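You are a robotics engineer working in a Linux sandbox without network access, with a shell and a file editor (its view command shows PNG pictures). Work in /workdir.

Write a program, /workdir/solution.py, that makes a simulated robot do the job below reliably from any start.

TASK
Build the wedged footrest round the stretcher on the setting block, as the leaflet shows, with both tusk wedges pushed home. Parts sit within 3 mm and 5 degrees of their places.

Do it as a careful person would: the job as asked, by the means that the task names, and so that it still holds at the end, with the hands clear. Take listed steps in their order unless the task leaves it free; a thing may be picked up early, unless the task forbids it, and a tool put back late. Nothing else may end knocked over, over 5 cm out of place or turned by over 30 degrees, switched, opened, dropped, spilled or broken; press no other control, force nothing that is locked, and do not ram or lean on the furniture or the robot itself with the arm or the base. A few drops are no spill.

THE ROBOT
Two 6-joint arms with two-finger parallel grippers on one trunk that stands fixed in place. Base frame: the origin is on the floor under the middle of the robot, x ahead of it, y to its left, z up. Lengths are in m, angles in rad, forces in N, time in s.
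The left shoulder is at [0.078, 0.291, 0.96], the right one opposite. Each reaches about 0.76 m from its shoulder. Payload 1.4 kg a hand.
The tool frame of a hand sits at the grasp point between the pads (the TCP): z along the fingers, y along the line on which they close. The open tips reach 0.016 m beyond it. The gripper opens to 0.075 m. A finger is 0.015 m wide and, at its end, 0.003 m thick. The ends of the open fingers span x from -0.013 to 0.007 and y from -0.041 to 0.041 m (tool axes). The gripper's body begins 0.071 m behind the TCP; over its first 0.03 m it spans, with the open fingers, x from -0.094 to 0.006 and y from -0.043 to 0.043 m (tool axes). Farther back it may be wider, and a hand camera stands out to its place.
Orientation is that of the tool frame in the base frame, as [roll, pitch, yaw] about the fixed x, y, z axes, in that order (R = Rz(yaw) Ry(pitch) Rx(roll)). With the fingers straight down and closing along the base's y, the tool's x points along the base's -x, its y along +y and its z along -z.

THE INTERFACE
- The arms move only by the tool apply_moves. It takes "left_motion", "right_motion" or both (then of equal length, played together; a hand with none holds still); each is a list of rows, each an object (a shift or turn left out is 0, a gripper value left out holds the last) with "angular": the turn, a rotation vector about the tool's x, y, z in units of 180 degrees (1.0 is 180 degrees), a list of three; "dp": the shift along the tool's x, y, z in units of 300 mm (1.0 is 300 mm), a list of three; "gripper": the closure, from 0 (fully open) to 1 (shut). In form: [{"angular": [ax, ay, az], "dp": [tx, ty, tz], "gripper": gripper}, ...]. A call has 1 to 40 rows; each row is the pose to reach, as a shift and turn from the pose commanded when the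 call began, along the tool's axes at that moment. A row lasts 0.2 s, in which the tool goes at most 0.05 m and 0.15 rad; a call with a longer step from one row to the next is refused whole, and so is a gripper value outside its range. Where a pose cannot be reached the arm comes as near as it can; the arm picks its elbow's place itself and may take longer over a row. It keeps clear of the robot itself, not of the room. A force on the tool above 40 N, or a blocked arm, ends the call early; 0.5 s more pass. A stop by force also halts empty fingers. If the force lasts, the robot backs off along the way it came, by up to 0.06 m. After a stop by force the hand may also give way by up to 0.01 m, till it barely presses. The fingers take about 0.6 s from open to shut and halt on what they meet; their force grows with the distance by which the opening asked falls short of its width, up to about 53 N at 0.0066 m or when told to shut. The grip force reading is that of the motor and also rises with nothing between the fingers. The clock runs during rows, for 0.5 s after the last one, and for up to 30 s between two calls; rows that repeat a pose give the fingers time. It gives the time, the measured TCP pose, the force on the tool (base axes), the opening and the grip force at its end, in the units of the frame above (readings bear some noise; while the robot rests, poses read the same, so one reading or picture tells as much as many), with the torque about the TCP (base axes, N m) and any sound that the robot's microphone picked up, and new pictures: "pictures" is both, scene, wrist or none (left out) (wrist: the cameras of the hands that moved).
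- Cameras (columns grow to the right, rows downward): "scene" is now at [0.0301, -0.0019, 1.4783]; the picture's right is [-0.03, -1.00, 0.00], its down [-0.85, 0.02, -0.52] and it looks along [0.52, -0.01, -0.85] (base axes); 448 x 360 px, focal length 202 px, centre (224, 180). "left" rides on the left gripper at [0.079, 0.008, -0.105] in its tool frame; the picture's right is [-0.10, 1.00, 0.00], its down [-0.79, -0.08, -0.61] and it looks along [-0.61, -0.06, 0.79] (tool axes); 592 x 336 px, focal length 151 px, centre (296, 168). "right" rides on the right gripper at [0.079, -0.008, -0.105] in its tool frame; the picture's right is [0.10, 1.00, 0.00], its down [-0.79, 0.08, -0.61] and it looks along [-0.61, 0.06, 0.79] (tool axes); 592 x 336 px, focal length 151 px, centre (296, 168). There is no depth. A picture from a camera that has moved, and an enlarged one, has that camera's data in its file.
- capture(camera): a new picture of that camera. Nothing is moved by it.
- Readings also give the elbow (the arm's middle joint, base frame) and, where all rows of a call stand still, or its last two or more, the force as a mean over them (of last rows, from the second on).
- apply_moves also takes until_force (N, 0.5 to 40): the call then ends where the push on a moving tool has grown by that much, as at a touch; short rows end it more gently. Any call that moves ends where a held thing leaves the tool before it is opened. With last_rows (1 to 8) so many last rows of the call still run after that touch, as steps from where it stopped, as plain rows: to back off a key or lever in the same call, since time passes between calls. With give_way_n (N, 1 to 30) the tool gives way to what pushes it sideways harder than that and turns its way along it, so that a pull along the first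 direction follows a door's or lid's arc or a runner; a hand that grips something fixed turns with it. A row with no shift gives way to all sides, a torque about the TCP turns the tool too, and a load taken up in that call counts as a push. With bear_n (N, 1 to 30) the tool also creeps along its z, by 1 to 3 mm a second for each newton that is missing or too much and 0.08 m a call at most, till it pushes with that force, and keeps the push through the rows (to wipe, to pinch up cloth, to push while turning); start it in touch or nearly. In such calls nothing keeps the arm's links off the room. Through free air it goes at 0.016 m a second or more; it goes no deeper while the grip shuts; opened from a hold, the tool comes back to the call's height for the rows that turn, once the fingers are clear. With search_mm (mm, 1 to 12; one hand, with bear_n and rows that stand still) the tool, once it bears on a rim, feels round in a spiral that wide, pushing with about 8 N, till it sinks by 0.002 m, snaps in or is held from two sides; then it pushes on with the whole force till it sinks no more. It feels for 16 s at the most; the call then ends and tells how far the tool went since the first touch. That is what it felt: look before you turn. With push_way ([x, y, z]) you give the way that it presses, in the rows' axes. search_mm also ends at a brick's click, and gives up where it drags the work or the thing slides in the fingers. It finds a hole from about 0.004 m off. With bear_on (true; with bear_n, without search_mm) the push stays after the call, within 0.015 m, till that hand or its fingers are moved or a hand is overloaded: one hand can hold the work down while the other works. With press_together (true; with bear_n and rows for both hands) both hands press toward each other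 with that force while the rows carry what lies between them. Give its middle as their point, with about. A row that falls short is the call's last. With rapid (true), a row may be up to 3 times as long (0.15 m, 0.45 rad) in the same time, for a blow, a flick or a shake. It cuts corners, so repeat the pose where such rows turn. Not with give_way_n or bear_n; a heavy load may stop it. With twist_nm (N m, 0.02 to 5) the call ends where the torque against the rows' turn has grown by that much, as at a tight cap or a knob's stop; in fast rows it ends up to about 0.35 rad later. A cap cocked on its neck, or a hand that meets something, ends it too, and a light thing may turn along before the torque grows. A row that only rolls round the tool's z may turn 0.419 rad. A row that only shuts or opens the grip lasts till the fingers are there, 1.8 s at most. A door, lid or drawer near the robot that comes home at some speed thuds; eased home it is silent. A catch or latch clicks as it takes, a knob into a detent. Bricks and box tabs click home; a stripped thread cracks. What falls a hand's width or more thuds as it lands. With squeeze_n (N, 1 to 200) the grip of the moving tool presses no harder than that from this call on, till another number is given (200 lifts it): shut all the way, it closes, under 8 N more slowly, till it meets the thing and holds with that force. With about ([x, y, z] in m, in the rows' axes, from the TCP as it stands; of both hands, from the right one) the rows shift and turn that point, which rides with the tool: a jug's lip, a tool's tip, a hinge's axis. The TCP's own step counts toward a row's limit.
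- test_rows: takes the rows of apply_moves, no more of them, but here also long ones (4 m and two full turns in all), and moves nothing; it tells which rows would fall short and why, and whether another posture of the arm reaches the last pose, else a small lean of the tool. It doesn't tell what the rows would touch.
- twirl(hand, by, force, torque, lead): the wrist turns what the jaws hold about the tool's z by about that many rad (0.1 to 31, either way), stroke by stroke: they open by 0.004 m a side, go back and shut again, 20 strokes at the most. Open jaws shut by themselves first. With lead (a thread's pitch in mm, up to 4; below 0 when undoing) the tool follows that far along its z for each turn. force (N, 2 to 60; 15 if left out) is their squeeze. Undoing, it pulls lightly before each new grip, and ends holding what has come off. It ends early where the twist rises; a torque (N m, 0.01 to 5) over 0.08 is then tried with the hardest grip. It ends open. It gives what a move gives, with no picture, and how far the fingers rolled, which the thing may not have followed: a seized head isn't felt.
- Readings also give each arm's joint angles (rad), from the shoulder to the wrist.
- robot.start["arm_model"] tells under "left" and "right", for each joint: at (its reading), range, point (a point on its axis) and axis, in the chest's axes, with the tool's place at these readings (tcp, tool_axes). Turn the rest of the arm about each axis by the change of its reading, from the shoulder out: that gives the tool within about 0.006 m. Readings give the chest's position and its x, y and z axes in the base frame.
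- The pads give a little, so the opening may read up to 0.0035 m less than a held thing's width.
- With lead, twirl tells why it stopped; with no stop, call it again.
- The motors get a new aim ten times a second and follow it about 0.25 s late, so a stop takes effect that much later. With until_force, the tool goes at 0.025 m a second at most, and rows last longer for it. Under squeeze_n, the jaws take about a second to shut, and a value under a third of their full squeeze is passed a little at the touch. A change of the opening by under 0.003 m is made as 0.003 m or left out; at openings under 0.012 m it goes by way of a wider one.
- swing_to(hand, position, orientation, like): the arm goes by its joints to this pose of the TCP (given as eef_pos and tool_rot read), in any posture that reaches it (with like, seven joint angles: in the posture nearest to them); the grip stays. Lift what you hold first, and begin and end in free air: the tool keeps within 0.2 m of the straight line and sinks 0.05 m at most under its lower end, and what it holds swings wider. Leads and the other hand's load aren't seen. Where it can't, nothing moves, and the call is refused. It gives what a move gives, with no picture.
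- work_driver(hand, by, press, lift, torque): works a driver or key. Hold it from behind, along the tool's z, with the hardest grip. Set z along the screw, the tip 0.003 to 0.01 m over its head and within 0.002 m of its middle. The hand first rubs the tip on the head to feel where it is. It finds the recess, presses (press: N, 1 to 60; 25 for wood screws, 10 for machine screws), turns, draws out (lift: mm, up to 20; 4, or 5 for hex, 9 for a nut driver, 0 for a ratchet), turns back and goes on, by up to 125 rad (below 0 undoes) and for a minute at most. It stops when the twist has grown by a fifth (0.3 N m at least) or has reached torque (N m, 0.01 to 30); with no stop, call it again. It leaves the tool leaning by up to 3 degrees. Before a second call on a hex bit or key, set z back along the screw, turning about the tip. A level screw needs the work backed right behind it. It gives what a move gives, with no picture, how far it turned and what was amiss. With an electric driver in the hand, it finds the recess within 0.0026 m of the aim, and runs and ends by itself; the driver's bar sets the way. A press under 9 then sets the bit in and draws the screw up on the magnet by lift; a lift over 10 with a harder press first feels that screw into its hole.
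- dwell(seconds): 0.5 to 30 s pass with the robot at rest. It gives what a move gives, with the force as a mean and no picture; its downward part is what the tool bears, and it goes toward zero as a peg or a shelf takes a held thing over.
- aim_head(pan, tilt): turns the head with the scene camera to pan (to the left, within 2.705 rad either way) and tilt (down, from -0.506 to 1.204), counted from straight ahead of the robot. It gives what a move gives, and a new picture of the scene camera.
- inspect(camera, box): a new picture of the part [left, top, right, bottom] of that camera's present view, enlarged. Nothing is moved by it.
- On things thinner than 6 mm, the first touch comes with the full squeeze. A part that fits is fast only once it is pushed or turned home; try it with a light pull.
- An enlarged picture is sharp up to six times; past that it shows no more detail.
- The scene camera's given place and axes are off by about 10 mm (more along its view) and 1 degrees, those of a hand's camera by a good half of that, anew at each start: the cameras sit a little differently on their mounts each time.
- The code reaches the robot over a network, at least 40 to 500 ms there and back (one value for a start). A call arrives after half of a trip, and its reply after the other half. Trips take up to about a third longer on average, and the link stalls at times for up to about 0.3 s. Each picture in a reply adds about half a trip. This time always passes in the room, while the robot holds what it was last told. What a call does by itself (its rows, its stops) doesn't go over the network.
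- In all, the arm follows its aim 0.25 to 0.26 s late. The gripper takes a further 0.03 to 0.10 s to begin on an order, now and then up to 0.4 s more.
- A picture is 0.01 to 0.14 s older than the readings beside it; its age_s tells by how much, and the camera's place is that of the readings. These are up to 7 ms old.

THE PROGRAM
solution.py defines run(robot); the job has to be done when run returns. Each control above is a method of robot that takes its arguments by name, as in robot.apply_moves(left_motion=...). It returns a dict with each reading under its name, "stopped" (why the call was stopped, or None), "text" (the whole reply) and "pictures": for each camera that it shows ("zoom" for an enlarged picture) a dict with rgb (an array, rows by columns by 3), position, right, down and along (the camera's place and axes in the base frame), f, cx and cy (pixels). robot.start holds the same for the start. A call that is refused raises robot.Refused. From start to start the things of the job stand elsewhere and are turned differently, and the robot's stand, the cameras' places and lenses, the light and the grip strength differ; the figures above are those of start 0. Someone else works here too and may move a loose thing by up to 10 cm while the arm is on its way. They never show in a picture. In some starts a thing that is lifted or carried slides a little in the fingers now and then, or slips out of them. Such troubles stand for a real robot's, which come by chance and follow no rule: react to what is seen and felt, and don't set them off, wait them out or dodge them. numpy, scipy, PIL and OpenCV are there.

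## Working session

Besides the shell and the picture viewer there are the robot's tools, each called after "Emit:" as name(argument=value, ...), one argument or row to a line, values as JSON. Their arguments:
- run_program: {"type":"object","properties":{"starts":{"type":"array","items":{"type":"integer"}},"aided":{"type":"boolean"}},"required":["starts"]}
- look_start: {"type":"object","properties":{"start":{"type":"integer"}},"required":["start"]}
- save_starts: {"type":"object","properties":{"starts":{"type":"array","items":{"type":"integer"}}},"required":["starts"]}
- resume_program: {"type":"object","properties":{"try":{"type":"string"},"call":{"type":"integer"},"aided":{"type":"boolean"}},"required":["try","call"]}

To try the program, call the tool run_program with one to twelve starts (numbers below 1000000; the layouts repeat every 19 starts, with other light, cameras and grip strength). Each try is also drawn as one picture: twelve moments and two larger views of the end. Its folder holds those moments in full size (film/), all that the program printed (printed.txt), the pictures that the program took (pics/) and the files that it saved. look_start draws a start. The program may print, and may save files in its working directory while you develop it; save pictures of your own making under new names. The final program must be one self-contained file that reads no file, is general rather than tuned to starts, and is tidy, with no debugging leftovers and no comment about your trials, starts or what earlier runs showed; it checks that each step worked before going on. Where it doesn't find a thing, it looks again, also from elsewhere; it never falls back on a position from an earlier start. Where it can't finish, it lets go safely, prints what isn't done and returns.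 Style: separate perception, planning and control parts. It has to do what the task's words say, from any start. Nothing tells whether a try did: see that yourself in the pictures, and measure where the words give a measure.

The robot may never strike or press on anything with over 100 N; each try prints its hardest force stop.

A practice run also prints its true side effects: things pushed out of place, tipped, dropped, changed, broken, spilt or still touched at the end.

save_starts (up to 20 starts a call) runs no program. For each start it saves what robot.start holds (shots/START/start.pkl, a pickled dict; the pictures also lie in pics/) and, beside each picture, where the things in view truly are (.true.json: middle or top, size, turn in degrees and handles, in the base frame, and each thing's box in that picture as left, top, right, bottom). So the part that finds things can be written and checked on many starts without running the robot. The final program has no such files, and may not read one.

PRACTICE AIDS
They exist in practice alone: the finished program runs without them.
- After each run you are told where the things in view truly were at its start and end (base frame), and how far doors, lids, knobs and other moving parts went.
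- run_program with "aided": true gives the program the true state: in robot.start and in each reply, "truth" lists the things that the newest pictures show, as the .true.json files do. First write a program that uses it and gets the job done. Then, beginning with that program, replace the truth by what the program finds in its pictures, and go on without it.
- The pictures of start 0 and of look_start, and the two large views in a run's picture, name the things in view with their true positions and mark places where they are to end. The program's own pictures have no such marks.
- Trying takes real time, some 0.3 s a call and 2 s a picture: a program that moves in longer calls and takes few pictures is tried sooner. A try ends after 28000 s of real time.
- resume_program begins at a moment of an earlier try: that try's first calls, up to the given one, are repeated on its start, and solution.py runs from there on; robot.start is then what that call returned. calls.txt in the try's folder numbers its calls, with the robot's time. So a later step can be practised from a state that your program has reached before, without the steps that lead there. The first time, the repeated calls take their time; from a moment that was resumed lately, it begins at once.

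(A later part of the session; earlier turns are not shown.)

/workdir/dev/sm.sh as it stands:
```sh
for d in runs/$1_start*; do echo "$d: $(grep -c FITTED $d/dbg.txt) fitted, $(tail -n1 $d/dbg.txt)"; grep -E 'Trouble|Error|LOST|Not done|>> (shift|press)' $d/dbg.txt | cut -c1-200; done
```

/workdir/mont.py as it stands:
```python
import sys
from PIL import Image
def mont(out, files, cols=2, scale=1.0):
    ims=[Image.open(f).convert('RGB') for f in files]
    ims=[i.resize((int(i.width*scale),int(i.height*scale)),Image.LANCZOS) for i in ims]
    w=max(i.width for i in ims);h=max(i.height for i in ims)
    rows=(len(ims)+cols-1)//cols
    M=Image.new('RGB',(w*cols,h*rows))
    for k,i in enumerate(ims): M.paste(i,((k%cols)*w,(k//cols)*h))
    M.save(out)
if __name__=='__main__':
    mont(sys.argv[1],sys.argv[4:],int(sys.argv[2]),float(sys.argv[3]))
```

Emit:
run_program(
  starts=[79,81,83,92,93,82,85,88],
  aided=true,
)

```text
start 79: the program ran to its end; ended at 396 s after 170 calls; force stops 0; side effects: none; picture: runs/022_start79/film.png
truly, at the start (base frame, m): leg board middle [0.567, 0.029, 0.8], turned -94.0 degrees; tusk wedge middle [0.391, 0.024, 0.777], turned -82.0 degrees; notched rail middle [0.389, -0.435, 0.756], turned 59.0 degrees; tread board middle [0.481, 0.113, 0.749], turned -5.0 degrees; leg board middle [0.563, -0.381, 0.8], turned -80.0 degrees; tusk wedge middle [0.424, -0.198, 0.777], turned -82.0 degrees; notched rail middle [0.609, -0.158, 0.756], turned 101.0 degrees; tread board middle [0.5, 0.25, 0.749], turned 6.0 degrees; walnut peg middle [0.397, -0.019, 0.766], turned -82.0 degrees; walnut peg middle [0.404, -0.062, 0.766], turned -82.0 degrees; walnut peg middle [0.41, -0.106, 0.766], turned -82.0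 degrees; walnut peg middle [0.416, -0.149, 0.766], turned -82.0 degrees; peg holder middle [0.407, -0.084, 0.749], turned -82.0 degrees; tenoned stretcher middle [0.551, -0.15, 0.799], turned -90.0 degrees
truly, at the end (base frame, m): leg board middle [0.559, -0.053, 0.8], turned -89.0 degrees; tusk wedge middle [0.391, 0.024, 0.777], turned -82.0 degrees; notched rail middle [0.389, -0.435, 0.756], turned 59.0 degrees; tread board middle [0.481, 0.113, 0.749], turned -5.0 degrees; leg board middle [0.563, -0.381, 0.8], turned -80.0 degrees; tusk wedge middle [0.424, -0.198, 0.777], turned -82.0 degrees; notched rail middle [0.613, -0.193, 0.756], turned 103.0 degrees; tread board middle [0.5, 0.25, 0.749], turned 6.0 degrees; walnut peg middle [0.397, -0.019, 0.766], turned -82.0 degrees; walnut peg middle [0.41, -0.106, 0.766], turned -82.0 degrees; walnut peg middle [0.416, -0.149, 0.766], turned -82.0 degrees; star knob middle [0.446, -0.71, 0.752], turned 90.0 degrees

start 81: the program ran to its end; ended at 699 s after 457 calls; force stops 0; side effects: none; picture: runs/022_start81/film.png
truly, at the start (base frame, m): leg board middle [0.419, 0.233, 0.8], turned -88.0 degrees; tusk wedge middle [0.262, 0.087, 0.777], turned -77.0 degrees; notched rail middle [0.373, -0.253, 0.756], turned 11.0 degrees; tread board middle [0.49, 0.319, 0.749], turned -5.0 degrees; leg board middle [0.427, -0.135, 0.8], turned -79.0 degrees; tusk wedge middle [0.313, -0.131, 0.777], turned -77.0 degrees; notched rail middle [0.397, -0.389, 0.756], turned -169.0 degrees; tread board middle [0.525, 0.436, 0.749], turned 9.0 degrees; walnut peg middle [0.272, 0.045, 0.766], turned -77.0 degrees; walnut peg middle [0.282, 0.002, 0.766], turned -77.0 degrees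; walnut peg middle [0.292, -0.041, 0.766], turned -77.0 degrees; walnut peg middle [0.302, -0.083, 0.766], turned -77.0 degrees; peg holder middle [0.287, -0.019, 0.749], turned -77.0 degrees; tenoned stretcher middle [0.451, 0.05, 0.799], turned -90.0 degrees
truly, at the end (base frame, m): leg board middle [0.451, 0.15, 0.8], turned -90.0 degrees; tusk wedge middle [0.451, -0.068, 0.805], turned -90.0 degrees; notched rail middle [0.399, 0.05, 0.844], turned 90.0 degrees; tread board middle [0.416, 0.051, 0.869], turned -90.0 degrees; leg board middle [0.451, -0.05, 0.8], turned -90.0 degrees; tusk wedge middle [0.451, 0.168, 0.805], turned 90.0 degrees; notched rail middle [0.503, 0.05, 0.844], turned -90.0 degrees; tread board middle [0.486, 0.05, 0.869], turned -90.0 degrees; walnut peg middle [0.486, 0.15, 0.858], turned -56.0 degrees; walnut peg middle [0.416, 0.15, 0.858], turned -34.0 degrees; walnut peg middle [0.416, -0.05, 0.858], turned -135.0 degrees; walnut peg middle [0.486, -0.05, 0.858], turned -2.0 degrees; star knob middle [0.346, -0.51, 0.752], turned 90.0 degrees; seat slat middle [0.399, -0.583, 0.75], turned 1.0 degrees; seat slat middle [0.396, -0.654, 0.75], turned 0.0 degrees; star knob middle [0.426, -0.51, 0.752], turned 90.0 degrees

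start 83: the program ran to its end; ended at 409 s after 249 calls; force stops 0; side effects: foot rail0 is still touched; picture: runs/022_start83/film.png
truly, at the start (base frame, m): leg board middle [0.452, 0.23, 0.8], turned -98.0 degrees; tusk wedge middle [0.382, -0.003, 0.777], turned -101.0 degrees; notched rail middle [0.446, -0.275, 0.756], turned 0.0 degrees; tread board middle [0.415, 0.344, 0.749], turned 20.0 degrees; leg board middle [0.555, -0.211, 0.8], turned -98.0 degrees; tusk wedge middle [0.339, -0.223, 0.777], turned -101.0 degrees; notched rail middle [0.519, -0.409, 0.756], turned 47.0 degrees; tread board middle [0.528, 0.113, 0.749], turned 5.0 degrees; walnut peg middle [0.374, -0.046, 0.766], turned -101.0 degrees; walnut peg middle [0.365, -0.089, 0.766], turned -101.0 degrees; walnut peg middle [0.357, -0.132, 0.766], turned -101.0 degrees; walnut peg middle [0.348, -0.175, 0.766], turned -101.0 degrees; peg holder middle [0.361, -0.11, 0.749], turned -101.0 degrees; tenoned stretcher middle [0.501, 0.0, 0.799], turned -90.0 degrees
truly, at the end (base frame, m): leg board middle [0.5, 0.1, 0.8], turned -90.0 degrees; tusk wedge middle [0.501, 0.118, 0.805], turned 90.0 degrees; notched rail middle [0.554, -0.003, 0.907], turned 90.0 degrees; tread board middle [0.415, 0.344, 0.749], turned 20.0 degrees; leg board middle [0.501, -0.1, 0.8], turned -90.0 degrees; tusk wedge middle [0.502, -0.118, 0.805], turned -90.0 degrees; notched rail middle [0.519, -0.409, 0.756], turned 47.0 degrees; tread board middle [0.607, 0.337, 0.749], turned 65.0 degrees; walnut peg middle [0.374, -0.046, 0.766], turned -101.0 degrees; walnut peg middle [0.365, -0.089, 0.766], turned -101.0 degrees; walnut peg middle [0.356, -0.132, 0.766], turned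 -101.0 degrees; walnut peg middle [0.348, -0.175, 0.766], turned -101.0 degrees; tenoned stretcher middle [0.501, 0.0, 0.799], turned -90.0 degrees; leaflet middle [0.763, -0.171, 0.873], turned -94.0 degrees; peg holder middle [0.361, -0.11, 0.749], turned -101.0 degrees

start 92: the program ran to its end; ended at 817 s after 513 calls; force stops 0; side effects: none; picture: runs/022_start92/film.png
truly, at the start (base frame, m): leg board middle [0.453, 0.077, 0.8], turned -96.0 degrees; tusk wedge middle [0.322, 0.099, 0.777], turned -85.0 degrees; notched rail middle [0.474, -0.415, 0.756], turned -2.0 degrees; tread board middle [0.377, 0.181, 0.749], turned -2.0 degrees; leg board middle [0.338, -0.304, 0.8], turned -73.0 degrees; tusk wedge middle [0.341, -0.124, 0.777], turned -85.0 degrees; notched rail middle [0.406, -0.225, 0.756], turned 12.0 degrees; tread board middle [0.378, 0.268, 0.749], turned -2.0 degrees; walnut peg middle [0.326, 0.056, 0.766], turned -85.0 degrees; walnut peg middle [0.329, 0.013, 0.766], turned -85.0 degrees; walnut peg middle [0.333, -0.031, 0.766], turned -85.0 degrees; walnut peg middle [0.337, -0.075, 0.766], turned -85.0 degrees; tenoned stretcher middle [0.451, -0.1, 0.799], turned -90.0 degrees; peg holder middle [0.331, -0.009, 0.749], turned -85.0 degrees
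truly, at the end (base frame, m): leg board middle [0.452, -0.001, 0.8], turned -90.0 degrees; tusk wedge middle [0.452, 0.017, 0.805], turned 90.0 degrees; notched rail middle [0.504, -0.101, 0.844], turned 90.0 degrees; tread board middle [0.487, -0.101, 0.869], turned 90.0 degrees; leg board middle [0.452, -0.201, 0.8], turned -90.0 degrees; tusk wedge middle [0.452, -0.219, 0.805], turned -90.0 degrees; notched rail middle [0.4, -0.101, 0.844], turned 90.0 degrees; tread board middle [0.417, -0.102, 0.869], turned -90.0 degrees; walnut peg middle [0.487, -0.201, 0.858], turned -101.0 degrees; walnut peg middle [0.417, -0.002, 0.858], turned -78.0 degrees; walnut peg middle [0.487, -0.001, 0.858], turned -123.0 degrees; walnut peg middle [0.417, -0.202, 0.858], turned 101.0 degrees; star knob middle [0.346, -0.66, 0.752], turned 90.0 degrees; star knob middle [0.426, -0.66, 0.752], turned 90.0 degrees; seat slat middle [0.399, -0.733, 0.75], turned 1.0 degrees; seat slat middle [0.396, -0.804, 0.75], turned 0.0 degrees

start 93: the program ran to its end; ended at 1020 s after 544 calls; force stops 0; side effects: none; picture: runs/022_start93/film.png
truly, at the start (base frame, m): leg board middle [0.553, 0.275, 0.8], turned -85.0 degrees; tusk wedge middle [0.361, 0.276, 0.777], turned -94.0 degrees; notched rail middle [0.536, -0.221, 0.756], turned 180.0 degrees; tread board middle [0.532, 0.389, 0.749], turned 15.0 degrees; leg board middle [0.618, -0.077, 0.8], turned -98.0 degrees; tusk wedge middle [0.347, 0.052, 0.777], turned -94.0 degrees; notched rail middle [0.5, -0.364, 0.756], turned 11.0 degrees; tread board middle [0.505, 0.529, 0.749], turned -5.0 degrees; walnut peg middle [0.359, 0.232, 0.766], turned -94.0 degrees; walnut peg middle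 [0.356, 0.189, 0.766], turned -94.0 degrees; walnut peg middle [0.353, 0.145, 0.766], turned -94.0 degrees; walnut peg middle [0.35, 0.101, 0.766], turned -94.0 degrees; peg holder middle [0.354, 0.167, 0.749], turned -94.0 degrees; tenoned stretcher middle [0.551, 0.1, 0.799], turned -90.0 degrees
truly, at the end (base frame, m): leg board middle [0.551, 0.2, 0.8], turned -90.0 degrees; tusk wedge middle [0.551, 0.218, 0.805], turned 90.0 degrees; notched rail middle [0.603, 0.1, 0.844], turned 90.0 degrees; tread board middle [0.587, 0.1, 0.869], turned -90.0 degrees; leg board middle [0.552, 0.0, 0.8], turned -90.0 degrees; tusk wedge middle [0.552, -0.018, 0.805], turned -90.0 degrees; notched rail middle [0.5, 0.1, 0.844], turned 90.0 degrees; tread board middle [0.516, 0.099, 0.869], turned -90.0 degrees; walnut peg middle [0.516, 0.2, 0.858], turned 146.0 degrees; walnut peg middle [0.517, 0.0, 0.858], turned -34.0 degrees; walnut peg middle [0.588, 0.0, 0.858], turned 147.0 degrees; walnut peg middle [0.586, 0.2, 0.858], turned -10.0 degrees; star knob middle [0.446, -0.46, 0.752], turned 90.0 degrees; seat slat middle [0.496, -0.604, 0.75], turned 0.0 degrees; seat slat middle [0.499, -0.533, 0.75], turned 1.0 degrees

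start 82: the program ran to its end; ended at 885 s after 455 calls; force stops 0; side effects: none; picture: runs/022_start82/film.png
truly, at the start (base frame, m): leg board middle [0.387, 0.146, 0.8], turned -89.0 degrees; tusk wedge middle [0.333, 0.079, 0.777], turned -122.0 degrees; notched rail middle [0.402, -0.345, 0.756], turned 17.0 degrees; tread board middle [0.338, 0.206, 0.749], turned 2.0 degrees; leg board middle [0.406, -0.252, 0.8], turned -87.0 degrees; tusk wedge middle [0.215, -0.111, 0.777], turned -122.0 degrees; notched rail middle [0.413, -0.469, 0.756], turned -177.0 degrees; tread board middle [0.347, 0.351, 0.749], turned 7.0 degrees; walnut peg middle [0.31, 0.043, 0.766], turned -122.0 degrees; walnut peg middle [0.287, 0.005, 0.766], turned -122.0 degrees; walnut peg middle [0.263, -0.032, 0.766], turned -122.0 degrees; walnut peg middle [0.24, -0.069, 0.766], turned -122.0 degrees; tenoned stretcher middle [0.401, -0.05, 0.799], turned -90.0 degrees; peg holder middle [0.275, -0.013, 0.749], turned -122.0 degrees; leaflet middle [0.661, -0.052, 0.873], turned -75.0 degrees
truly, at the end (base frame, m): leg board middle [0.401, 0.05, 0.8], turned -90.0 degrees; tusk wedge middle [0.401, 0.068, 0.805], turned 90.0 degrees; notched rail middle [0.453, -0.05, 0.844], turned 90.0 degrees; tread board middle [0.366, -0.051, 0.869], turned -90.0 degrees; leg board middle [0.401, -0.15, 0.8], turned -90.0 degrees; tusk wedge middle [0.402, -0.168, 0.805], turned -90.0 degrees; notched rail middle [0.349, -0.05, 0.844], turned -90.0 degrees; tread board middle [0.436, -0.051, 0.869], turned -90.0 degrees; walnut peg middle [0.366, 0.05, 0.858], turned -47.0 degrees; walnut peg middle [0.366, -0.15, 0.858], turned 79.0 degrees; walnut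 peg middle [0.437, -0.15, 0.858], turned 170.0 degrees; walnut peg middle [0.435, 0.05, 0.858], turned 3.0 degrees; star knob middle [0.296, -0.61, 0.752], turned 90.0 degrees; star knob middle [0.376, -0.61, 0.752], turned 90.0 degrees; seat slat middle [0.349, -0.683, 0.75], turned 1.0 degrees; seat slat middle [0.346, -0.754, 0.75], turned 0.0 degrees

start 85: the program ran to its end; ended at 725 s after 477 calls; force stops 0; side effects: none; picture: runs/022_start85/film.png
truly, at the start (base frame, m): leg board middle [0.534, 0.11, 0.8], turned -105.0 degrees; tusk wedge middle [0.262, 0.001, 0.777], turned -64.0 degrees; notched rail middle [0.379, -0.371, 0.756], turned -12.0 degrees; tread board middle [0.402, 0.19, 0.749], turned 0.0 degrees; leg board middle [0.497, -0.28, 0.8], turned -98.0 degrees; tusk wedge middle [0.362, -0.2, 0.777], turned -64.0 degrees; notched rail middle [0.423, -0.528, 0.756], turned 21.0 degrees; tread board middle [0.475, 0.292, 0.749], turned -11.0 degrees; walnut peg middle [0.281, -0.038, 0.766], turned -64.0 degrees; walnut peg middle [0.301, -0.077, 0.766], turned -64.0 degrees; walnut peg middle [0.32, -0.117, 0.766], turned -64.0 degrees; walnut peg middle [0.34, -0.156, 0.766], turned -64.0 degrees; peg holder middle [0.311, -0.097, 0.749], turned -64.0 degrees; tenoned stretcher middle [0.451, -0.1, 0.799], turned -90.0 degrees
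truly, at the end (base frame, m): leg board middle [0.452, 0.001, 0.8], turned -90.0 degrees; tusk wedge middle [0.451, -0.217, 0.805], turned -90.0 degrees; notched rail middle [0.503, -0.099, 0.844], turned 90.0 degrees; tread board middle [0.416, -0.099, 0.869], turned -90.0 degrees; leg board middle [0.451, -0.199, 0.8], turned -90.0 degrees; tusk wedge middle [0.452, 0.019, 0.805], turned 90.0 degrees; notched rail middle [0.4, -0.099, 0.844], turned 90.0 degrees; tread board middle [0.486, -0.099, 0.869], turned -90.0 degrees; walnut peg middle [0.416, 0.001, 0.858], turned -87.0 degrees; walnut peg middle [0.416, -0.199, 0.858], turned 146.0 degrees; walnut peg middle [0.486, 0.001, 0.858], turned -79.0 degrees; walnut peg middle [0.486, -0.199, 0.858], turned 146.0 degrees; star knob middle [0.346, -0.66, 0.752], turned 90.0 degrees; star knob middle [0.426, -0.66, 0.752], turned 90.0 degrees; seat slat middle [0.399, -0.733, 0.75], turned 1.0 degrees; seat slat middle [0.396, -0.804, 0.75], turned 0.0 degrees

start 88: the program ran to its end; ended at 1045 s after 609 calls; force stops 0; side effects: none; picture: runs/022_start88/film.png
truly, at the start (base frame, m): leg board middle [0.654, 0.176, 0.8], turned -86.0 degrees; tusk wedge middle [0.389, 0.174, 0.777], turned -93.0 degrees; notched rail middle [0.465, -0.028, 0.756], turned -91.0 degrees; tread board middle [0.491, 0.293, 0.749], turned 0.0 degrees; leg board middle [0.555, -0.235, 0.8], turned -52.0 degrees; tusk wedge middle [0.377, -0.049, 0.777], turned -93.0 degrees; notched rail middle [0.479, -0.382, 0.756], turned -153.0 degrees; tread board middle [0.563, 0.37, 0.749], turned 0.0 degrees; walnut peg middle [0.387, 0.131, 0.766], turned -93.0 degrees; walnut peg middle [0.385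, 0.087, 0.766], turned -93.0 degrees; walnut peg middle [0.382, 0.043, 0.766], turned -93.0 degrees; walnut peg middle [0.38, -0.001, 0.766], turned -93.0 degrees; peg holder middle [0.383, 0.065, 0.749], turned -93.0 degrees; tenoned stretcher middle [0.551, 0.0, 0.799], turned -90.0 degrees
truly, at the end (base frame, m): leg board middle [0.552, 0.101, 0.8], turned -90.0 degrees; tusk wedge middle [0.552, 0.119, 0.805], turned 90.0 degrees; notched rail middle [0.499, 0.001, 0.844], turned -90.0 degrees; tread board middle [0.587, 0.0, 0.869], turned -90.0 degrees; leg board middle [0.551, -0.099, 0.8], turned -90.0 degrees; tusk wedge middle [0.551, -0.117, 0.805], turned -90.0 degrees; notched rail middle [0.603, 0.001, 0.844], turned -90.0 degrees; tread board middle [0.517, 0.001, 0.869], turned -90.0 degrees; walnut peg middle [0.517, 0.101, 0.858], turned -125.0 degrees; walnut peg middle [0.587, 0.101, 0.858], turned -101.0 degrees; walnut peg middle [0.587, -0.099, 0.858], turned -56.0 degrees; walnut peg middle [0.516, -0.099, 0.858], turned -102.0 degrees; star knob middle [0.446, -0.56, 0.752], turned 90.0 degrees; seat slat middle [0.499, -0.633, 0.75], turned 1.0 degrees; star knob middle [0.526, -0.56, 0.752], turned 90.0 degrees
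```

```bash
cd /workdir; bash dev/sm.sh 022
```

```text
runs/022_start79: 0 fitted, END 170 544
[25] >> shift rail 
[25] >> shift rail 
[25] >> shift rail 
[25] >> shift rail 
Trouble: a leg does not go on its tenon
[125] >> shift rail 
[125] >> shift rail 
[125] >> shift rail 
[125] >> shift rail 
[155] look l hand[-0.3 -0.  -0.   0.1  0.1  0.3] str:0.60/271 peg:1.00/41 leg:0.91/123 rai:0.98/43 leg:0.99/110 rai:0.98/43 tre:0.99/77 wed:1.00/29 | str[ -1.5   8.6   0.    0.    0.  -15.1] LOST ['st
Trouble: the stretcher is not where it was
Trouble: the stretcher is not to be seen
runs/022_start81: 11 fitted, END 457 954
[143] >> shift wedge 
runs/022_start82: 11 fitted, END 455 1101
[25] >> shift peg holder 
runs/022_start83: 3 fitted, END 249 547
[25] >> shift leg 
[49] >> shift tread 
[246] look r hand[ 0.8 -0.2 -0.1 -0.1 -0.  -0.1] str:0.32/63 peg:1.00/30 leg:0.40/131 rai:0.89/41 tre:0.21/15 leg:0.70/144 tre:0.96/36 | rai[-16.7   0.   -5.6  -0.5   6.8  -0.1] LOST ['stretcher'] (1.
Trouble: the stretcher is not where it was
Trouble: the right arm does not reach that far
Trouble: the right arm does not reach that far
Not done: the right arm does not reach that far
runs/022_start85: 11 fitted, END 477 978
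[25] >> shift peg holder 
[160] >> shift wedge 
runs/022_start88: 11 fitted, END 609 1397
[176] >> shift rail 
[176] >> shift rail 
Trouble: the rail does not go into its seat
[323] >> shift rail 
[323] >> shift rail 
runs/022_start92: 11 fitted, END 513 1097
[25] >> shift rail 
Trouble: the fingers do not get down to the peg
[465] look l hand[-0.7 -0.1  0.2 -0.2 -0.1 -0.1] str:1.00/36 peg:0.73/83 leg:0.95/125 rai:1.00/16 tre:1.00/46 leg:1.00/13 rai:0.95/39 tre:0.32/74 peg:1.00/9 wed:1.00/26 | tre[ 98.3 -48.9   0.    0.   
Trouble: the tread is not where it was
runs/022_start93: 11 fitted, END 544 1346
[196] >> shift rail 
[196] >> shift rail 
```

```bash
cd /workdir; sed -n '7,75p' runs/022_start79/dbg.txt | cut -c1-220
```

```text
[25] >> shift rail 
[25] >> shift rail 
[25] >> shift rail 
[25] >> shift rail 
[25] plan leg [559.  21. 800.] ('left', array([ 0.,  6., 43.]), 'tilt', 50, 'yaw', -5, -1, 'lean', 0, 1, 'drop', 0) (0.1s)
[27] look l hand[-0.   2.3 -2.9  0.3 -0.3 -0.1] str:0.97/163 leg:0.95/33 tre:1.00/29 leg:0.98/115 tre:0.93/37 |   (1.3s)
[28]   move l err[ 1.5 -0.2  6.5 -0.  -0.3 -0.4] lag[-0.9  0.1 -3.9  0.   0.2  0.2]
[29] look l hand[ 0.6  0.  -1.4 -0.2 -0.6 -0. ] str:0.95/210 leg:0.90/195 tre:1.00/83 | leg[-2.2  0.4  0.   0.   0.  -0.7]  (1.2s)
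[30]   move l err[-0.6  1.4 -0.5 -0.1 -0.   0.5] lag[-0.5 -0.7 -3.6  0.1  0.2 -0. ]
[31]   move l err[-0.5 -0.  -5.3  0.2  0.1  0.2] lag[-0.2 -0.7 -0.4 -0.   0.1 -0.1]
[32]   move l err[-1.   0.1 -0.8  0.   0.3 -0.2] lag[ 0.4 -0.7  0.1 -0.1 -0.1 -0. ]
[33] opening 0 [0.0195]
[34]   move l err[-1.2  1.  -5.7  0.4  0.8  0.1] lag[ 0.7 -0.6  3.4 -0.2 -0.5 -0.1]
[35]   move l err[-0.4  1.2 -3.2 -0.   0.2  0.1] lag[ 0.9 -1.4  5.4 -0.2 -0.6 -0.1]
[36] look l hand[-0.3 -0.7 -0.9  0.1  0.2 -0.1] str:0.93/136 leg:1.00/18 tre:1.00/19 leg:1.00/106 tre:1.00/26 |   (1.2s)
[36] >> thread_leg left 
[36] >> stand left  stretcher
[38] look l hand[ 0.4  0.2  0.1  0.   0.1 -0. ] str:0.97/202 leg:0.97/56 tre:1.00/13 leg:1.00/106 tre:0.94/55 |   (1.2s)
[39]   move l err[ 0.3 -0.1  4.5  0.   0.1  0. ] lag[-0.2  0.1 -2.7 -0.  -0.1 -0. ]
[41] look l hand[-0.1  0.4 -0.5  0.  -0.   0.1] str:0.99/368 peg:1.00/36 leg:1.00/32 leg:1.00/126 tre:1.00/85 wed:1.00/26 |   (2.5s)
[42]   move l err[-0.8 -0.2 -2.4  0.1  0.   0.1] lag[ 0.3  0.2 -1.3 -0.1 -0.1 -0. ]
[43]   move l err[ 1.3 -1.2  3.3 -0.4 -0.4 -0.2] lag[-0.4  0.9 -3.2  0.2  0.2  0.1]
[44]   move l err[ 1.8 -0.9  3.1 -0.3 -0.5  0.1] lag[-1.5  1.5 -5.1  0.3  0.5  0. ]
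[45]   move l err[ 1.5 -1.1  2.9 -0.3 -0.4 -0. ] lag[-2.4  2.2 -6.8  0.5  0.8  0. ]
[46]   move l err[ 1.4  1.1  0.7 -0.1 -0.2  0.4] lag[-3.2  1.5 -6.8  0.6  0.9 -0.2]
[48] look l hand[-0.6 -0.7  0.1  0.  -0.1 -0. ] str:1.00/345 peg:1.00/51 leg:1.00/31 leg:0.99/126 tre:1.00/90 wed:1.00/28 |   (2.5s)
[49]   move l err[ 0.5  0.7  1.3  0.1 -0.3  0.3] lag[-3.5  1.1 -8.   0.5  1.1 -0.4]
[50]   move l err[ 0.9  0.3  1.2  0.  -0.3  0.1] lag[-4.1  0.9 -8.   0.5  1.3 -0.4]
[51]   move l err[ 1.5  1.2  1.4 -0.2 -0.3 -0. ] lag[-5.   0.2 -8.   0.6  1.5 -0.4]
[52]   move l err[-0.4 -0.7  1.3 -0.1 -0.   0.1] lag[-4.7  0.6 -8.   0.6  1.5 -0.5]
[53]   move l err[-0.3 -1.   1.3  0.  -0.3 -0. ] lag[-4.5  1.2 -8.   0.6  1.7 -0.4]
[54]   move l err[-0.2  0.5  2.   0.3  0.1  0.2] lag[-4.4  0.9 -8.   0.5  1.6 -0.5]
[55]   move l err[ 0.1  0.8  2.2  0.2 -0.  -0. ] lag[-4.5  0.4 -8.   0.4  1.6 -0.5]
[56]   move l err[0.9 1.4 1.9 0.1 0.2 0.2] lag[-5.  -0.4 -8.   0.3  1.5 -0.6]
[58] look l hand[ 0.4  0.7  0.2  0.1 -0.1  0.2] str:1.00/341 peg:1.00/38 leg:0.98/33 leg:0.98/125 tre:0.99/88 wed:0.95/27 | str[ 0.  -9.8  0.   0.   0.   0.4]  (3.0s)
[59]   move l err[ 4.8 -0.4  1.8 -0.2  0.1 -0.1] lag[-2.9  0.3 -8.   0.4  1.4 -0.5]
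[61] look l hand[-0.8 -1.1  0.4  0.  -0.1 -0.1] str:1.00/337 peg:1.00/46 leg:1.00/41 rai:1.00/14 leg:0.98/125 rai:1.00/14 tre:1.00/89 wed:1.00/27 |   (2.3s)
[62]   move l err[ 1.8 -1.7  2.1 -0.6 -0.2 -0.4] lag[-4.   1.3 -8.   0.8  1.5 -0.3]
[63]   move l err[ 0.8 -1.6  2.3 -0.4 -0.1  0. ] lag[-4.4  2.2 -8.   1.   1.6 -0.3]
[64]   move l err[ 0.6 -1.7  2.1 -0.2 -0.  -0. ] lag[-4.8  3.2 -8.   1.1  1.6 -0.3]
[65]   move l err[ 0.8 -0.2  2.  -0.2 -0.1 -0.2] lag[-5.3  3.3 -8.   1.2  1.7 -0.2]
[66]   move l err[ 0.2 -1.5  2.1 -0.1 -0.3 -0.1] lag[-5.4  4.2 -8.   1.2  1.8 -0.2]
[67]   move l err[0.2 1.4 3.  0.2 0.  0.3] lag[-5.5  3.4 -8.   1.1  1.8 -0.3]
[68]   move l err[-0.2  4.1  2.6  0.7  0.2  0.2] lag[-5.4  0.9 -8.   0.7  1.7 -0.4]
[69]   move l err[0.2 0.2 2.8 0.5 0.1 0.3] lag[-5.5  0.8 -8.   0.4  1.7 -0.6]
[71] look l hand[ 0.9  1.1 -0.   0.1 -0.1  0.2] str:1.00/333 peg:0.91/42 leg:1.00/44 rai:1.00/12 leg:0.97/124 rai:1.00/12 tre:1.00/88 wed:1.00/28 | str[ -0.3 -10.1   0.    0.    0.    0.3]  (3.1s)
[72]   move l err[ 5.9 -2.4  1.8 -0.3 -0.4 -0.1] lag[-3.6  1.5 -8.   0.6  1.9 -0.6]
[74] look l hand[ 0.   0.5  0.2  0.1 -0.   0.1] str:1.00/337 peg:1.00/39 leg:0.98/49 rai:1.00/20 leg:1.00/120 rai:1.00/20 tre:0.95/87 wed:0.97/27 |   (2.2s)
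[75]   move l err[ 3.7  0.3  2.3 -0.3 -0.1  0.2] lag[-5.8  1.2 -8.   0.7  2.  -0.7]
[76]   move l err[ 1.7 -1.   2.4 -0.4 -0.1 -0.4] lag[-6.8  1.9 -8.   1.   2.1 -0.5]
[77]   move l err[ 0.1 -0.4  3.  -0.3 -0.  -0. ] lag[-6.8  2.1 -8.   1.1  2.1 -0.5]
[78]   move l err[-0.9 -1.4  2.9 -0.1  0.1  0.2] lag[-6.3  2.9 -8.   1.2  2.  -0.6]
[79]   move l err[-0.3  0.3  2.5  0.1  0.1 -0.2] lag[-6.1  2.8 -8.   1.1  1.9 -0.5]
[80]   move l err[-0.9  1.6  3.6  0.4  0.6 -0. ] lag[-5.5  1.8 -8.   0.9  1.6 -0.5]
[81]   move l err[-0.8  3.2  2.9  0.8  0.1  0.2] lag[-5.1 -0.1 -8.   0.4  1.5 -0.6]
[82]   move l err[-1.1  3.1  3.2  1.1  0.1  0.3] lag[-4.4 -2.  -8.  -0.3  1.5 -0.8]
[84] look l hand[ 0.6  1.5  0.   0.2 -0.   0.2] str:0.99/335 peg:1.00/49 leg:0.97/53 rai:1.00/21 leg:0.99/121 rai:1.00/21 tre:1.00/85 wed:1.00/29 | str[-0.5 -6.9  0.   0.   0.  -1.4]  (3.1s)
[85]   move l err[ 4.2 -0.8  2.9 -0.5  0.1 -0.4] lag[-2.5  0.5 -8.   0.   1.4 -0.6]
[87] look l hand[-0.  -0.3 -0.1  0.1 -0.1  0.1] str:1.00/345 peg:1.00/46 leg:1.00/58 rai:1.00/26 leg:1.00/128 rai:1.00/26 tre:1.00/82 wed:0.97/28 |   (2.6s)
[88]   move l err[ 3.3 -1.4  2.2 -0.6 -0.4 -0.1] lag[-4.5  1.3 -8.   0.4  1.6 -0.5]
[89]   move l err[ 1.3 -0.9  2.7 -0.6 -0.1 -0.1] lag[-5.3  1.8 -8.   0.7  1.7 -0.4]
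[90]   move l err[ 0.9 -1.3  2.3 -0.4 -0.  -0.1] lag[-5.8  2.6 -8.   1.   1.7 -0.4]
[91]   move l err[ 0.1 -1.5  2.2 -0.3 -0.1  0.1] lag[-5.9  3.4 -8.   1.2  1.8 -0.5]
[92]   move l err[-0.4 -1.6  2.8 -0.2 -0.1 -0.1] lag[-5.7  4.4 -8.   1.3  1.8 -0.4]
[93]   move l err[ 0.1  2.1  3.1  0.6  0.4 -0. ] lag[-5.8  3.1 -8.   0.9  1.6 -0.4]
[94]   move l err[-1.   3.9  2.4  0.7  0.   0.3] lag[-5.1  0.8 -8.   0.5  1.6 -0.6]
[95]   move l err[-0.1  3.1  2.1  0.7 -0.1  0.2] lag[-5.  -1.1 -8.   0.1  1.7 -0.7]
[97] look l hand[ 1.1  0.9  0.2  0.1 -0.2  0.3] str:1.00/334 peg:1.00/39 leg:0.98/65 rai:1.00/27 leg:1.00/125 rai:1.00/27 tre:0.99/79 wed:1.00/27 | str[ 0.2 -7.8  0.   0.   0.   1. ]  (3.3s)
[98]   move l err[ 5.6 -1.   2.1 -0.4 -0.1 -0.3] lag[-3.4  0.6 -8.   0.3  1.7 -0.5]
```

View /workdir/runs/022_start79/film.png

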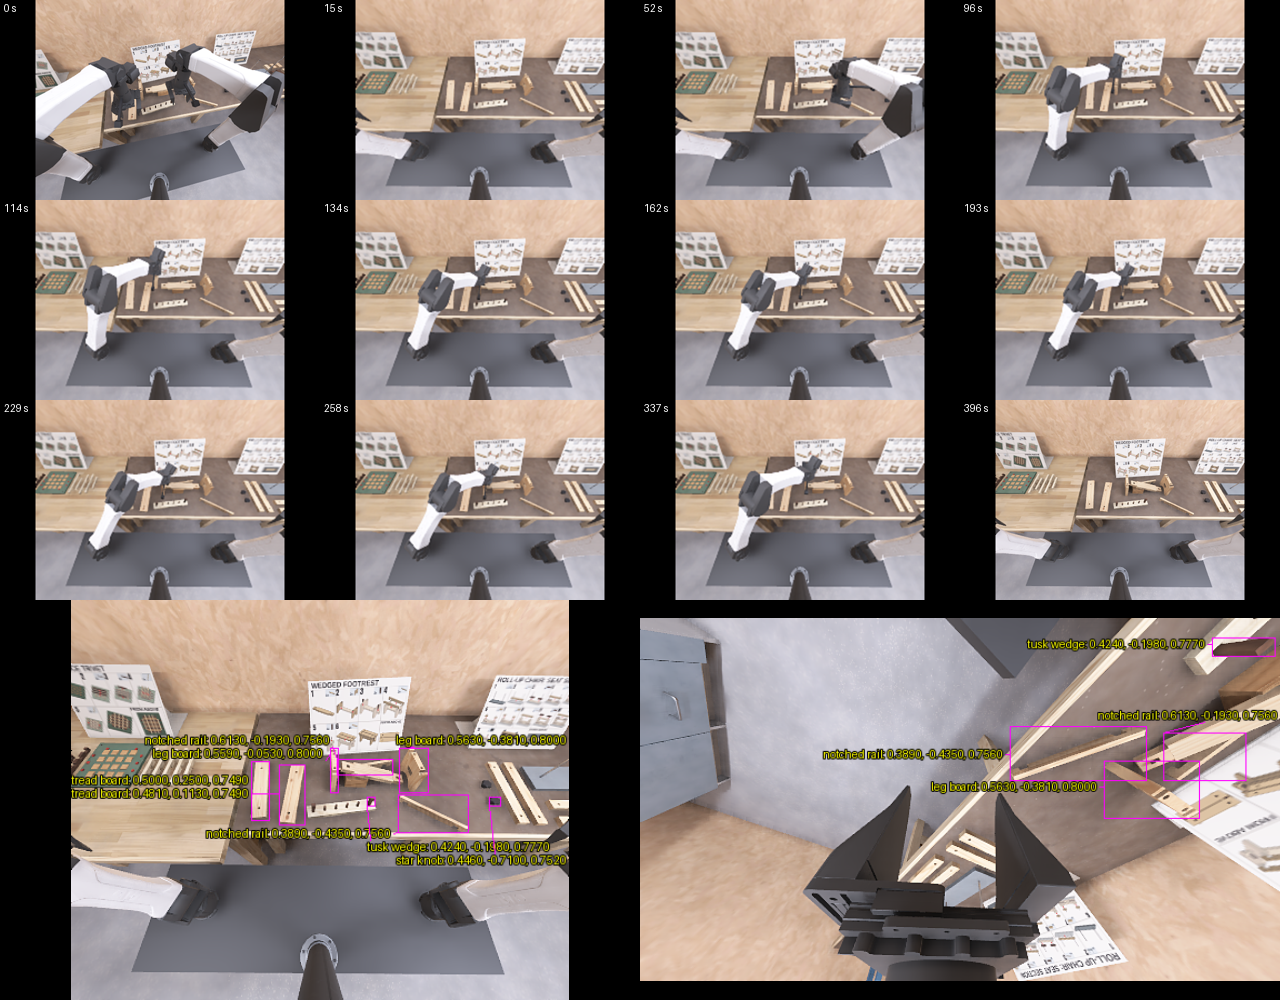

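```bash
cd /workdir; grep -A60 'plan rail' runs/022_start83/dbg.txt | cut -c1-220 | tail -n 42; echo; grep -B14 -A3 'Trouble' runs/022_start92/dbg.txt | cut -c1-220
```

```text
[232] plan rail [ 466. -274.  756.] ('right', array([-6.,  0.,  7.]), 'tilt', 50, 'yaw', 1, 91, 'lean', 0, 1, 'drop', 0) (0.2s)
[235] look r hand[ 0.2 -0.4  1.2  0.3 -0.1  0. ] str:0.82/87 leg:1.00/6 rai:1.00/78 leg:0.94/318 rai:0.93/51 wed:1.00/47 |   (0.8s)
[236]   move r err[ 0.7 -0.5  1.8  0.1 -0.  -0.1] lag[-0.4  0.3 -1.1 -0.   0.   0.1]
[237] look r hand[ 0.7  0.2 -0.1 -0.1 -0.2  0. ] str:0.99/52 peg:1.00/74 leg:1.00/17 rai:0.98/86 leg:1.00/124 rai:1.00/79 wed:1.00/29 |   (0.8s)
[238]   move r err[ 0.3 -0.3  1.3  0.  -0.2 -0.2] lag[-0.6  0.5 -1.9 -0.   0.2  0.2]
[239]   move r err[-0.8 -0.2 -1.9 -0.3  0.2  0.3] lag[-0.1  0.6 -0.7  0.1  0.1  0. ]
[240]   move r err[-0.6  0.9 -0.3  0.   0.  -0. ] lag[ 0.3  0.1 -0.5  0.1  0.   0.1]
[241] opening 0 [0.011]
[242]   move r err[-1.7 -0.4 -2.1 -0.   0.5 -0. ] lag[ 1.   0.2  1.2  0.  -0.3  0. ]
[243]   move r err[-0.4  0.7 -1.   0.   0.2  0. ] lag[ 1.3 -0.2  1.9  0.  -0.5  0. ]
[244] look r hand[-0.  -0.   0.6  0.1  0.  -0. ] str:0.76/38 leg:1.00/71 rai:1.00/18 leg:0.94/172 rai:0.99/107 wed:0.23/9 |   (0.8s)
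[246] look r hand[ 0.8 -0.2 -0.1 -0.1 -0.  -0.1] str:0.32/63 peg:1.00/30 leg:0.40/131 rai:0.89/41 tre:0.21/15 leg:0.70/144 tre:0.96/36 | rai[-16.7   0.   -5.6  -0.5   6.8  -0.1] LOST ['stretcher'] (1.8s)
Trouble: the stretcher is not where it was
[246] >> take_stock
[246] >> retire left
[246] >> retire right
[247] opening 0 [0.011]
Trouble: the right arm does not reach that far
[247] >> take_stock
[247] >> retire left
[247] >> retire right
[248] opening 0 [0.011]
Trouble: the right arm does not reach that far
[248] >> retire left
[248] >> retire right
[249] opening 0 [0.011]
Not done: the right arm does not reach that far
END 249 547

[307]   move r err[ 0.7 -0.5  4.6 -0.  -0.1 -0.1] lag[-0.3  0.2  0.6  0.1  0.1  0. ]
[308]   move r err[-0.   0.1  0.3  0.  -0.1  0.1] lag[0. 0. 0. 0. 0. 0.]
[309] opening 0.016399999999999998 [0.0166]
[310]   move r err[-1.1 -0.  -5.4 -0.1  0.5  0.1] lag[ 0.6  0.   3.2  0.1 -0.3 -0. ]
[311]   move r err[ 0.1  1.1  2.  -0.1 -0.   0.3] lag[ 0.6 -0.7  2.   0.1 -0.3 -0.2]
[314] look r hand[-0.1 -0.2 -0.5  0.1  0.1 -0.2] str:0.98/213 peg:0.89/159 leg:0.98/303 rai:0.98/483 tre:0.99/97 leg:0.97/501 rai:0.96/312 tre:1.00/82 peg:1.00/43 peg:1.00/23 peg:1.00/24 peg:1.00/12 wed:1.00/16 wed:1.00/
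[314] FITTED peg 1 1 [-0.1  0.3  0.2] 0.6 722s 
[314] plan peg [351. -34. 766.] ('left', array([ 1., -3., 22.]), 'tilt', 20, 'yaw', 20, -30, 'lean', 0, 1, 'drop', 0) (0.3s)
[317] look l hand[0.7 0.3 0.6 0.1 0.1 0.1] str:1.00/23 peg:0.96/261 leg:0.95/47 tre:1.00/95 leg:1.00/23 rai:1.00/38 tre:1.00/30 peg:1.00/11 peg:1.00/13 peg:0.94/13 | str[-0.6 -1.3  0.   0.   0.  -0.2]  (1.0s)
[318]   move l err[ 1.5 -1.7  1.8 -0.4 -0.2 -0.1] lag[-0.9  1.  -1.1  0.3  0.1  0.1]
[320] look l hand[-0.4  0.1  0.9  0.1  0.1 -0. ] str:1.00/60 peg:1.00/383 leg:0.97/86 tre:1.00/130 leg:0.98/46 rai:1.00/16 tre:1.00/63 peg:1.00/54 peg:1.00/53 peg:1.00/51 |   (1.6s)
[321]   move l err[-1.2  0.7 -0.5  0.3 -0.2 -0. ] lag[-0.1  0.6 -0.8  0.1  0.2  0.1]
[322]   move l err[ 1.3  0.1  5.4  0.3 -0.2  0.2] lag[-0.9  0.6 -4.  -0.1  0.3  0. ]
[323]   move l err[ 1.6 -0.8  4.8 -0.1 -0.7  0.1] lag[-1.9  1.1 -6.9 -0.   0.7 -0.1]
Trouble: the fingers do not get down to the peg
[323] >> take_stock
[323] >> retire left
[324] opening 0.0278 [0.0276]
--
[450]   move r err[ 0.6 -0.4 -0.4  0.2  0.1 -0.1] lag[ 0.6 -0.3  0.7  0.1 -0.1  0.1]
[452] look r hand[-0.6  0.6 -0.4  0.  -0.   0.1] str:0.98/72 peg:1.00/50 leg:0.96/100 rai:0.98/41 tre:1.00/315 leg:0.98/130 rai:0.96/261 tre:1.00/3 peg:1.00/9 peg:0.96/24 wed:1.00/13 wed:1.00/7 |   (1.2s)
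[453]   move r err[-0.1 -0.   0.1  0.1  0.   0.2] lag[ 0.6 -0.3  0.7  0.  -0.1 -0. ]
[454]   move r err[ 0.9 -0.6  4.2 -0.1 -0.3 -0.2] lag[ 0.4 -0.1  0.7  0.1 -0.   0.1]
[455]   move r err[-0.3  0.1 -0.2 -0.   0.1 -0. ] lag[0. 0. 0. 0. 0. 0.]
[456] opening 0.06559999999999999 [0.0655]
[457]   move r err[ 0.1  0.2 -5.4 -0.1  0.3 -0. ] lag[-0.  -0.1  3.2  0.  -0.2  0. ]
[458]   move r err[ 0.7  1.2 -2.9 -0.1  0.3 -0. ] lag[-0.4 -0.8  5.   0.1 -0.3  0. ]
[460] look r hand[ 0.1 -0.  -0.4  0.1 -0.   0. ] str:0.99/94 peg:1.00/87 leg:0.97/109 tre:0.99/281 leg:0.98/119 rai:1.00/289 tre:1.00/11 peg:1.00/11 peg:1.00/8 wed:0.87/17 wed:1.00/7 |   (1.5s)
[460] FITTED tread 0 1 [-0.   0.7  0.8] 0.8 997s 
[460] plan tread [397. 265. 749.] ('left', array([ 4., -0., 10.]), 'tilt', 30, 'yaw', -2, -90, 'lean', 0, 1, 'drop', 0) (0.1s)
[463] look l hand[-0.6 -0.5 -1.  -0.   0.1 -0.1] str:0.98/51 peg:1.00/64 leg:0.94/124 rai:1.00/15 tre:1.00/14 leg:1.00/2 rai:0.95/39 tre:1.00/98 peg:1.00/7 wed:1.00/31 |   (0.8s)
[464]   move l err[ 0.5 -0.2  2.4 -0.1 -0.4  0.2] lag[-0.3  0.1 -1.4  0.   0.2 -0.1]
[465] look l hand[-0.7 -0.1  0.2 -0.2 -0.1 -0.1] str:1.00/36 peg:0.73/83 leg:0.95/125 rai:1.00/16 tre:1.00/46 leg:1.00/13 rai:0.95/39 tre:0.32/74 peg:1.00/9 wed:1.00/26 | tre[ 98.3 -48.9   0.    0.    0.  -10.7] LOST ['t
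Trouble: the tread is not where it was
[465] >> take_stock
[465] >> retire left
[466] opening 0.0737 [0.0737]
```

```bash
cd /workdir; python3 mont.py v/a.png 2 1 runs/022_start83/ov_0244.jpg runs/022_start83/ov_0246.jpg runs/021_start94/ov_0252.jpg runs/022_start92/ov_0465.jpg; grep -B6 -A12 'Trouble' runs/021_start94/dbg.txt | cut -c1-200 | grep -v move
```

```text
[247] look r hand[-0.5  0.3  0.1 -0.   0.1  0.2] str:0.98/94 peg:1.00/86 leg:0.99/202 rai:1.00/274 tre:1.00/12 leg:1.00/237 rai:1.00/156 tre:1.00/15 peg:1.00/9 peg:1.00/10 wed:1.00/12 |   (1.7s)
[247] FITTED rail 0 -1 [0.2 0.5 0. ] 0.5 505s 
[247] plan peg [ 215. -191.  766.] ('right', array([-0., -1., 22.]), 'tilt', 10, 'yaw', 2, 29, 'lean', 0, 1, 'drop', 0) (0.4s)
[249] look r hand[-0.2  0.1  0.6  0.1  0.   0. ] peg:0.74/249 leg:1.00/20 peg:1.00/13 peg:1.00/12 peg:1.00/13 peg:1.00/10 |   (1.8s)
[252] look r hand[0. 0. 0. 0. 0. 0.] peg:0.36/355 leg:1.00/27 leg:1.00/4 tre:1.00/15 peg:0.19/13 peg:0.21/13 peg:1.00/2 |  LOST ['peg holder'] (3.8s)
Trouble: the peg holder is not where it was
[252] >> take_stock
[252] >> retire left
[252] >> retire right
[253] opening 0.028200000000000003 [0.0283]
[265] plan peg [ 211. -102.  766.] ('right', array([ 1., -1., 22.]), 'tilt', 10, 'yaw', 47, 29, 'lean', 0, 1, 'drop', 0) (0.4s)
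[267] look r hand[ 0.6 -0.1  0.1 -0.  -0.1 -0.1] str:1.00/46 peg:1.00/157 leg:1.00/10 rai:0.98/56 leg:0.94/95 rai:0.96/25 tre:1.00/10 peg:1.00/8 peg:1.00/9 peg:1.00/8 peg:1.00/8 wed:1.00/19 |   (0.7s)
[270] look r hand[-0.2 -0.2  0.  -0.   0.1 -0. ] str:1.00/41 peg:1.00/343 rai:1.00/23 leg:0.99/64 peg:1.00/26 peg:1.00/45 peg:1.00/35 peg:1.00/11 wed:1.00/22 |   (1.6s)
--
[331] look l hand[-0.3 -0.6  0.5 -0.  -0.1 -0.1] str:0.99/201 peg:0.97/134 leg:0.96/523 rai:0.98/325 leg:0.98/266 rai:0.99/446 tre:1.00/52 peg:1.00/11 peg:0.95/14 peg:0.98/40 peg:1.00/10 wed:1.00/29 w
[331] FITTED peg -1 1 [ 0.3 -0.2  0. ] 0.7 643s 
[331] plan peg [ 214. -189.  766.] ('right', array([ 1., -1., 22.]), 'tilt', 10, 'yaw', 32, 14, 'lean', 0, 1, 'drop', 0) (0.2s)
[334] look r hand[ 0.  0. -0.  0.  0. -0.] str:1.00/9 peg:1.00/175 leg:1.00/26 peg:1.00/8 peg:1.00/11 |   (0.9s)
[337] look r hand[-0.3  0.2 -0.3 -0.   0.   0.1] peg:0.39/346 leg:1.00/26 peg:1.00/12 peg:1.00/50 |  LOST ['peg holder'] (3.1s)
Trouble: the peg holder is not where it was
[337] >> take_stock
[337] >> retire left
[337] >> retire right
[338] opening 0.028200000000000003 [0.0283]
[350] plan peg [ 213. -190.  766.] ('right', array([-1., -1., 22.]), 'tilt', 10, 'yaw', -58, 14, 'lean', 0, 1, 'drop', 0) (0.1s)
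[352] look r hand[ 0.1 -0.3 -0.4 -0.   0.1 -0.1] str:1.00/59 peg:0.99/145 rai:0.98/140 leg:0.98/117 rai:0.97/77 peg:1.00/5 peg:1.00/8 wed:1.00/10 |   (1.0s)
[355] look r hand[ 0.4 -0.  -0.1  0.1 -0.1 -0.1] str:1.00/72 peg:1.00/339 rai:1.00/110 leg:1.00/83 peg:1.00/11 peg:1.00/45 wed:1.00/2 |   (2.2s)
```

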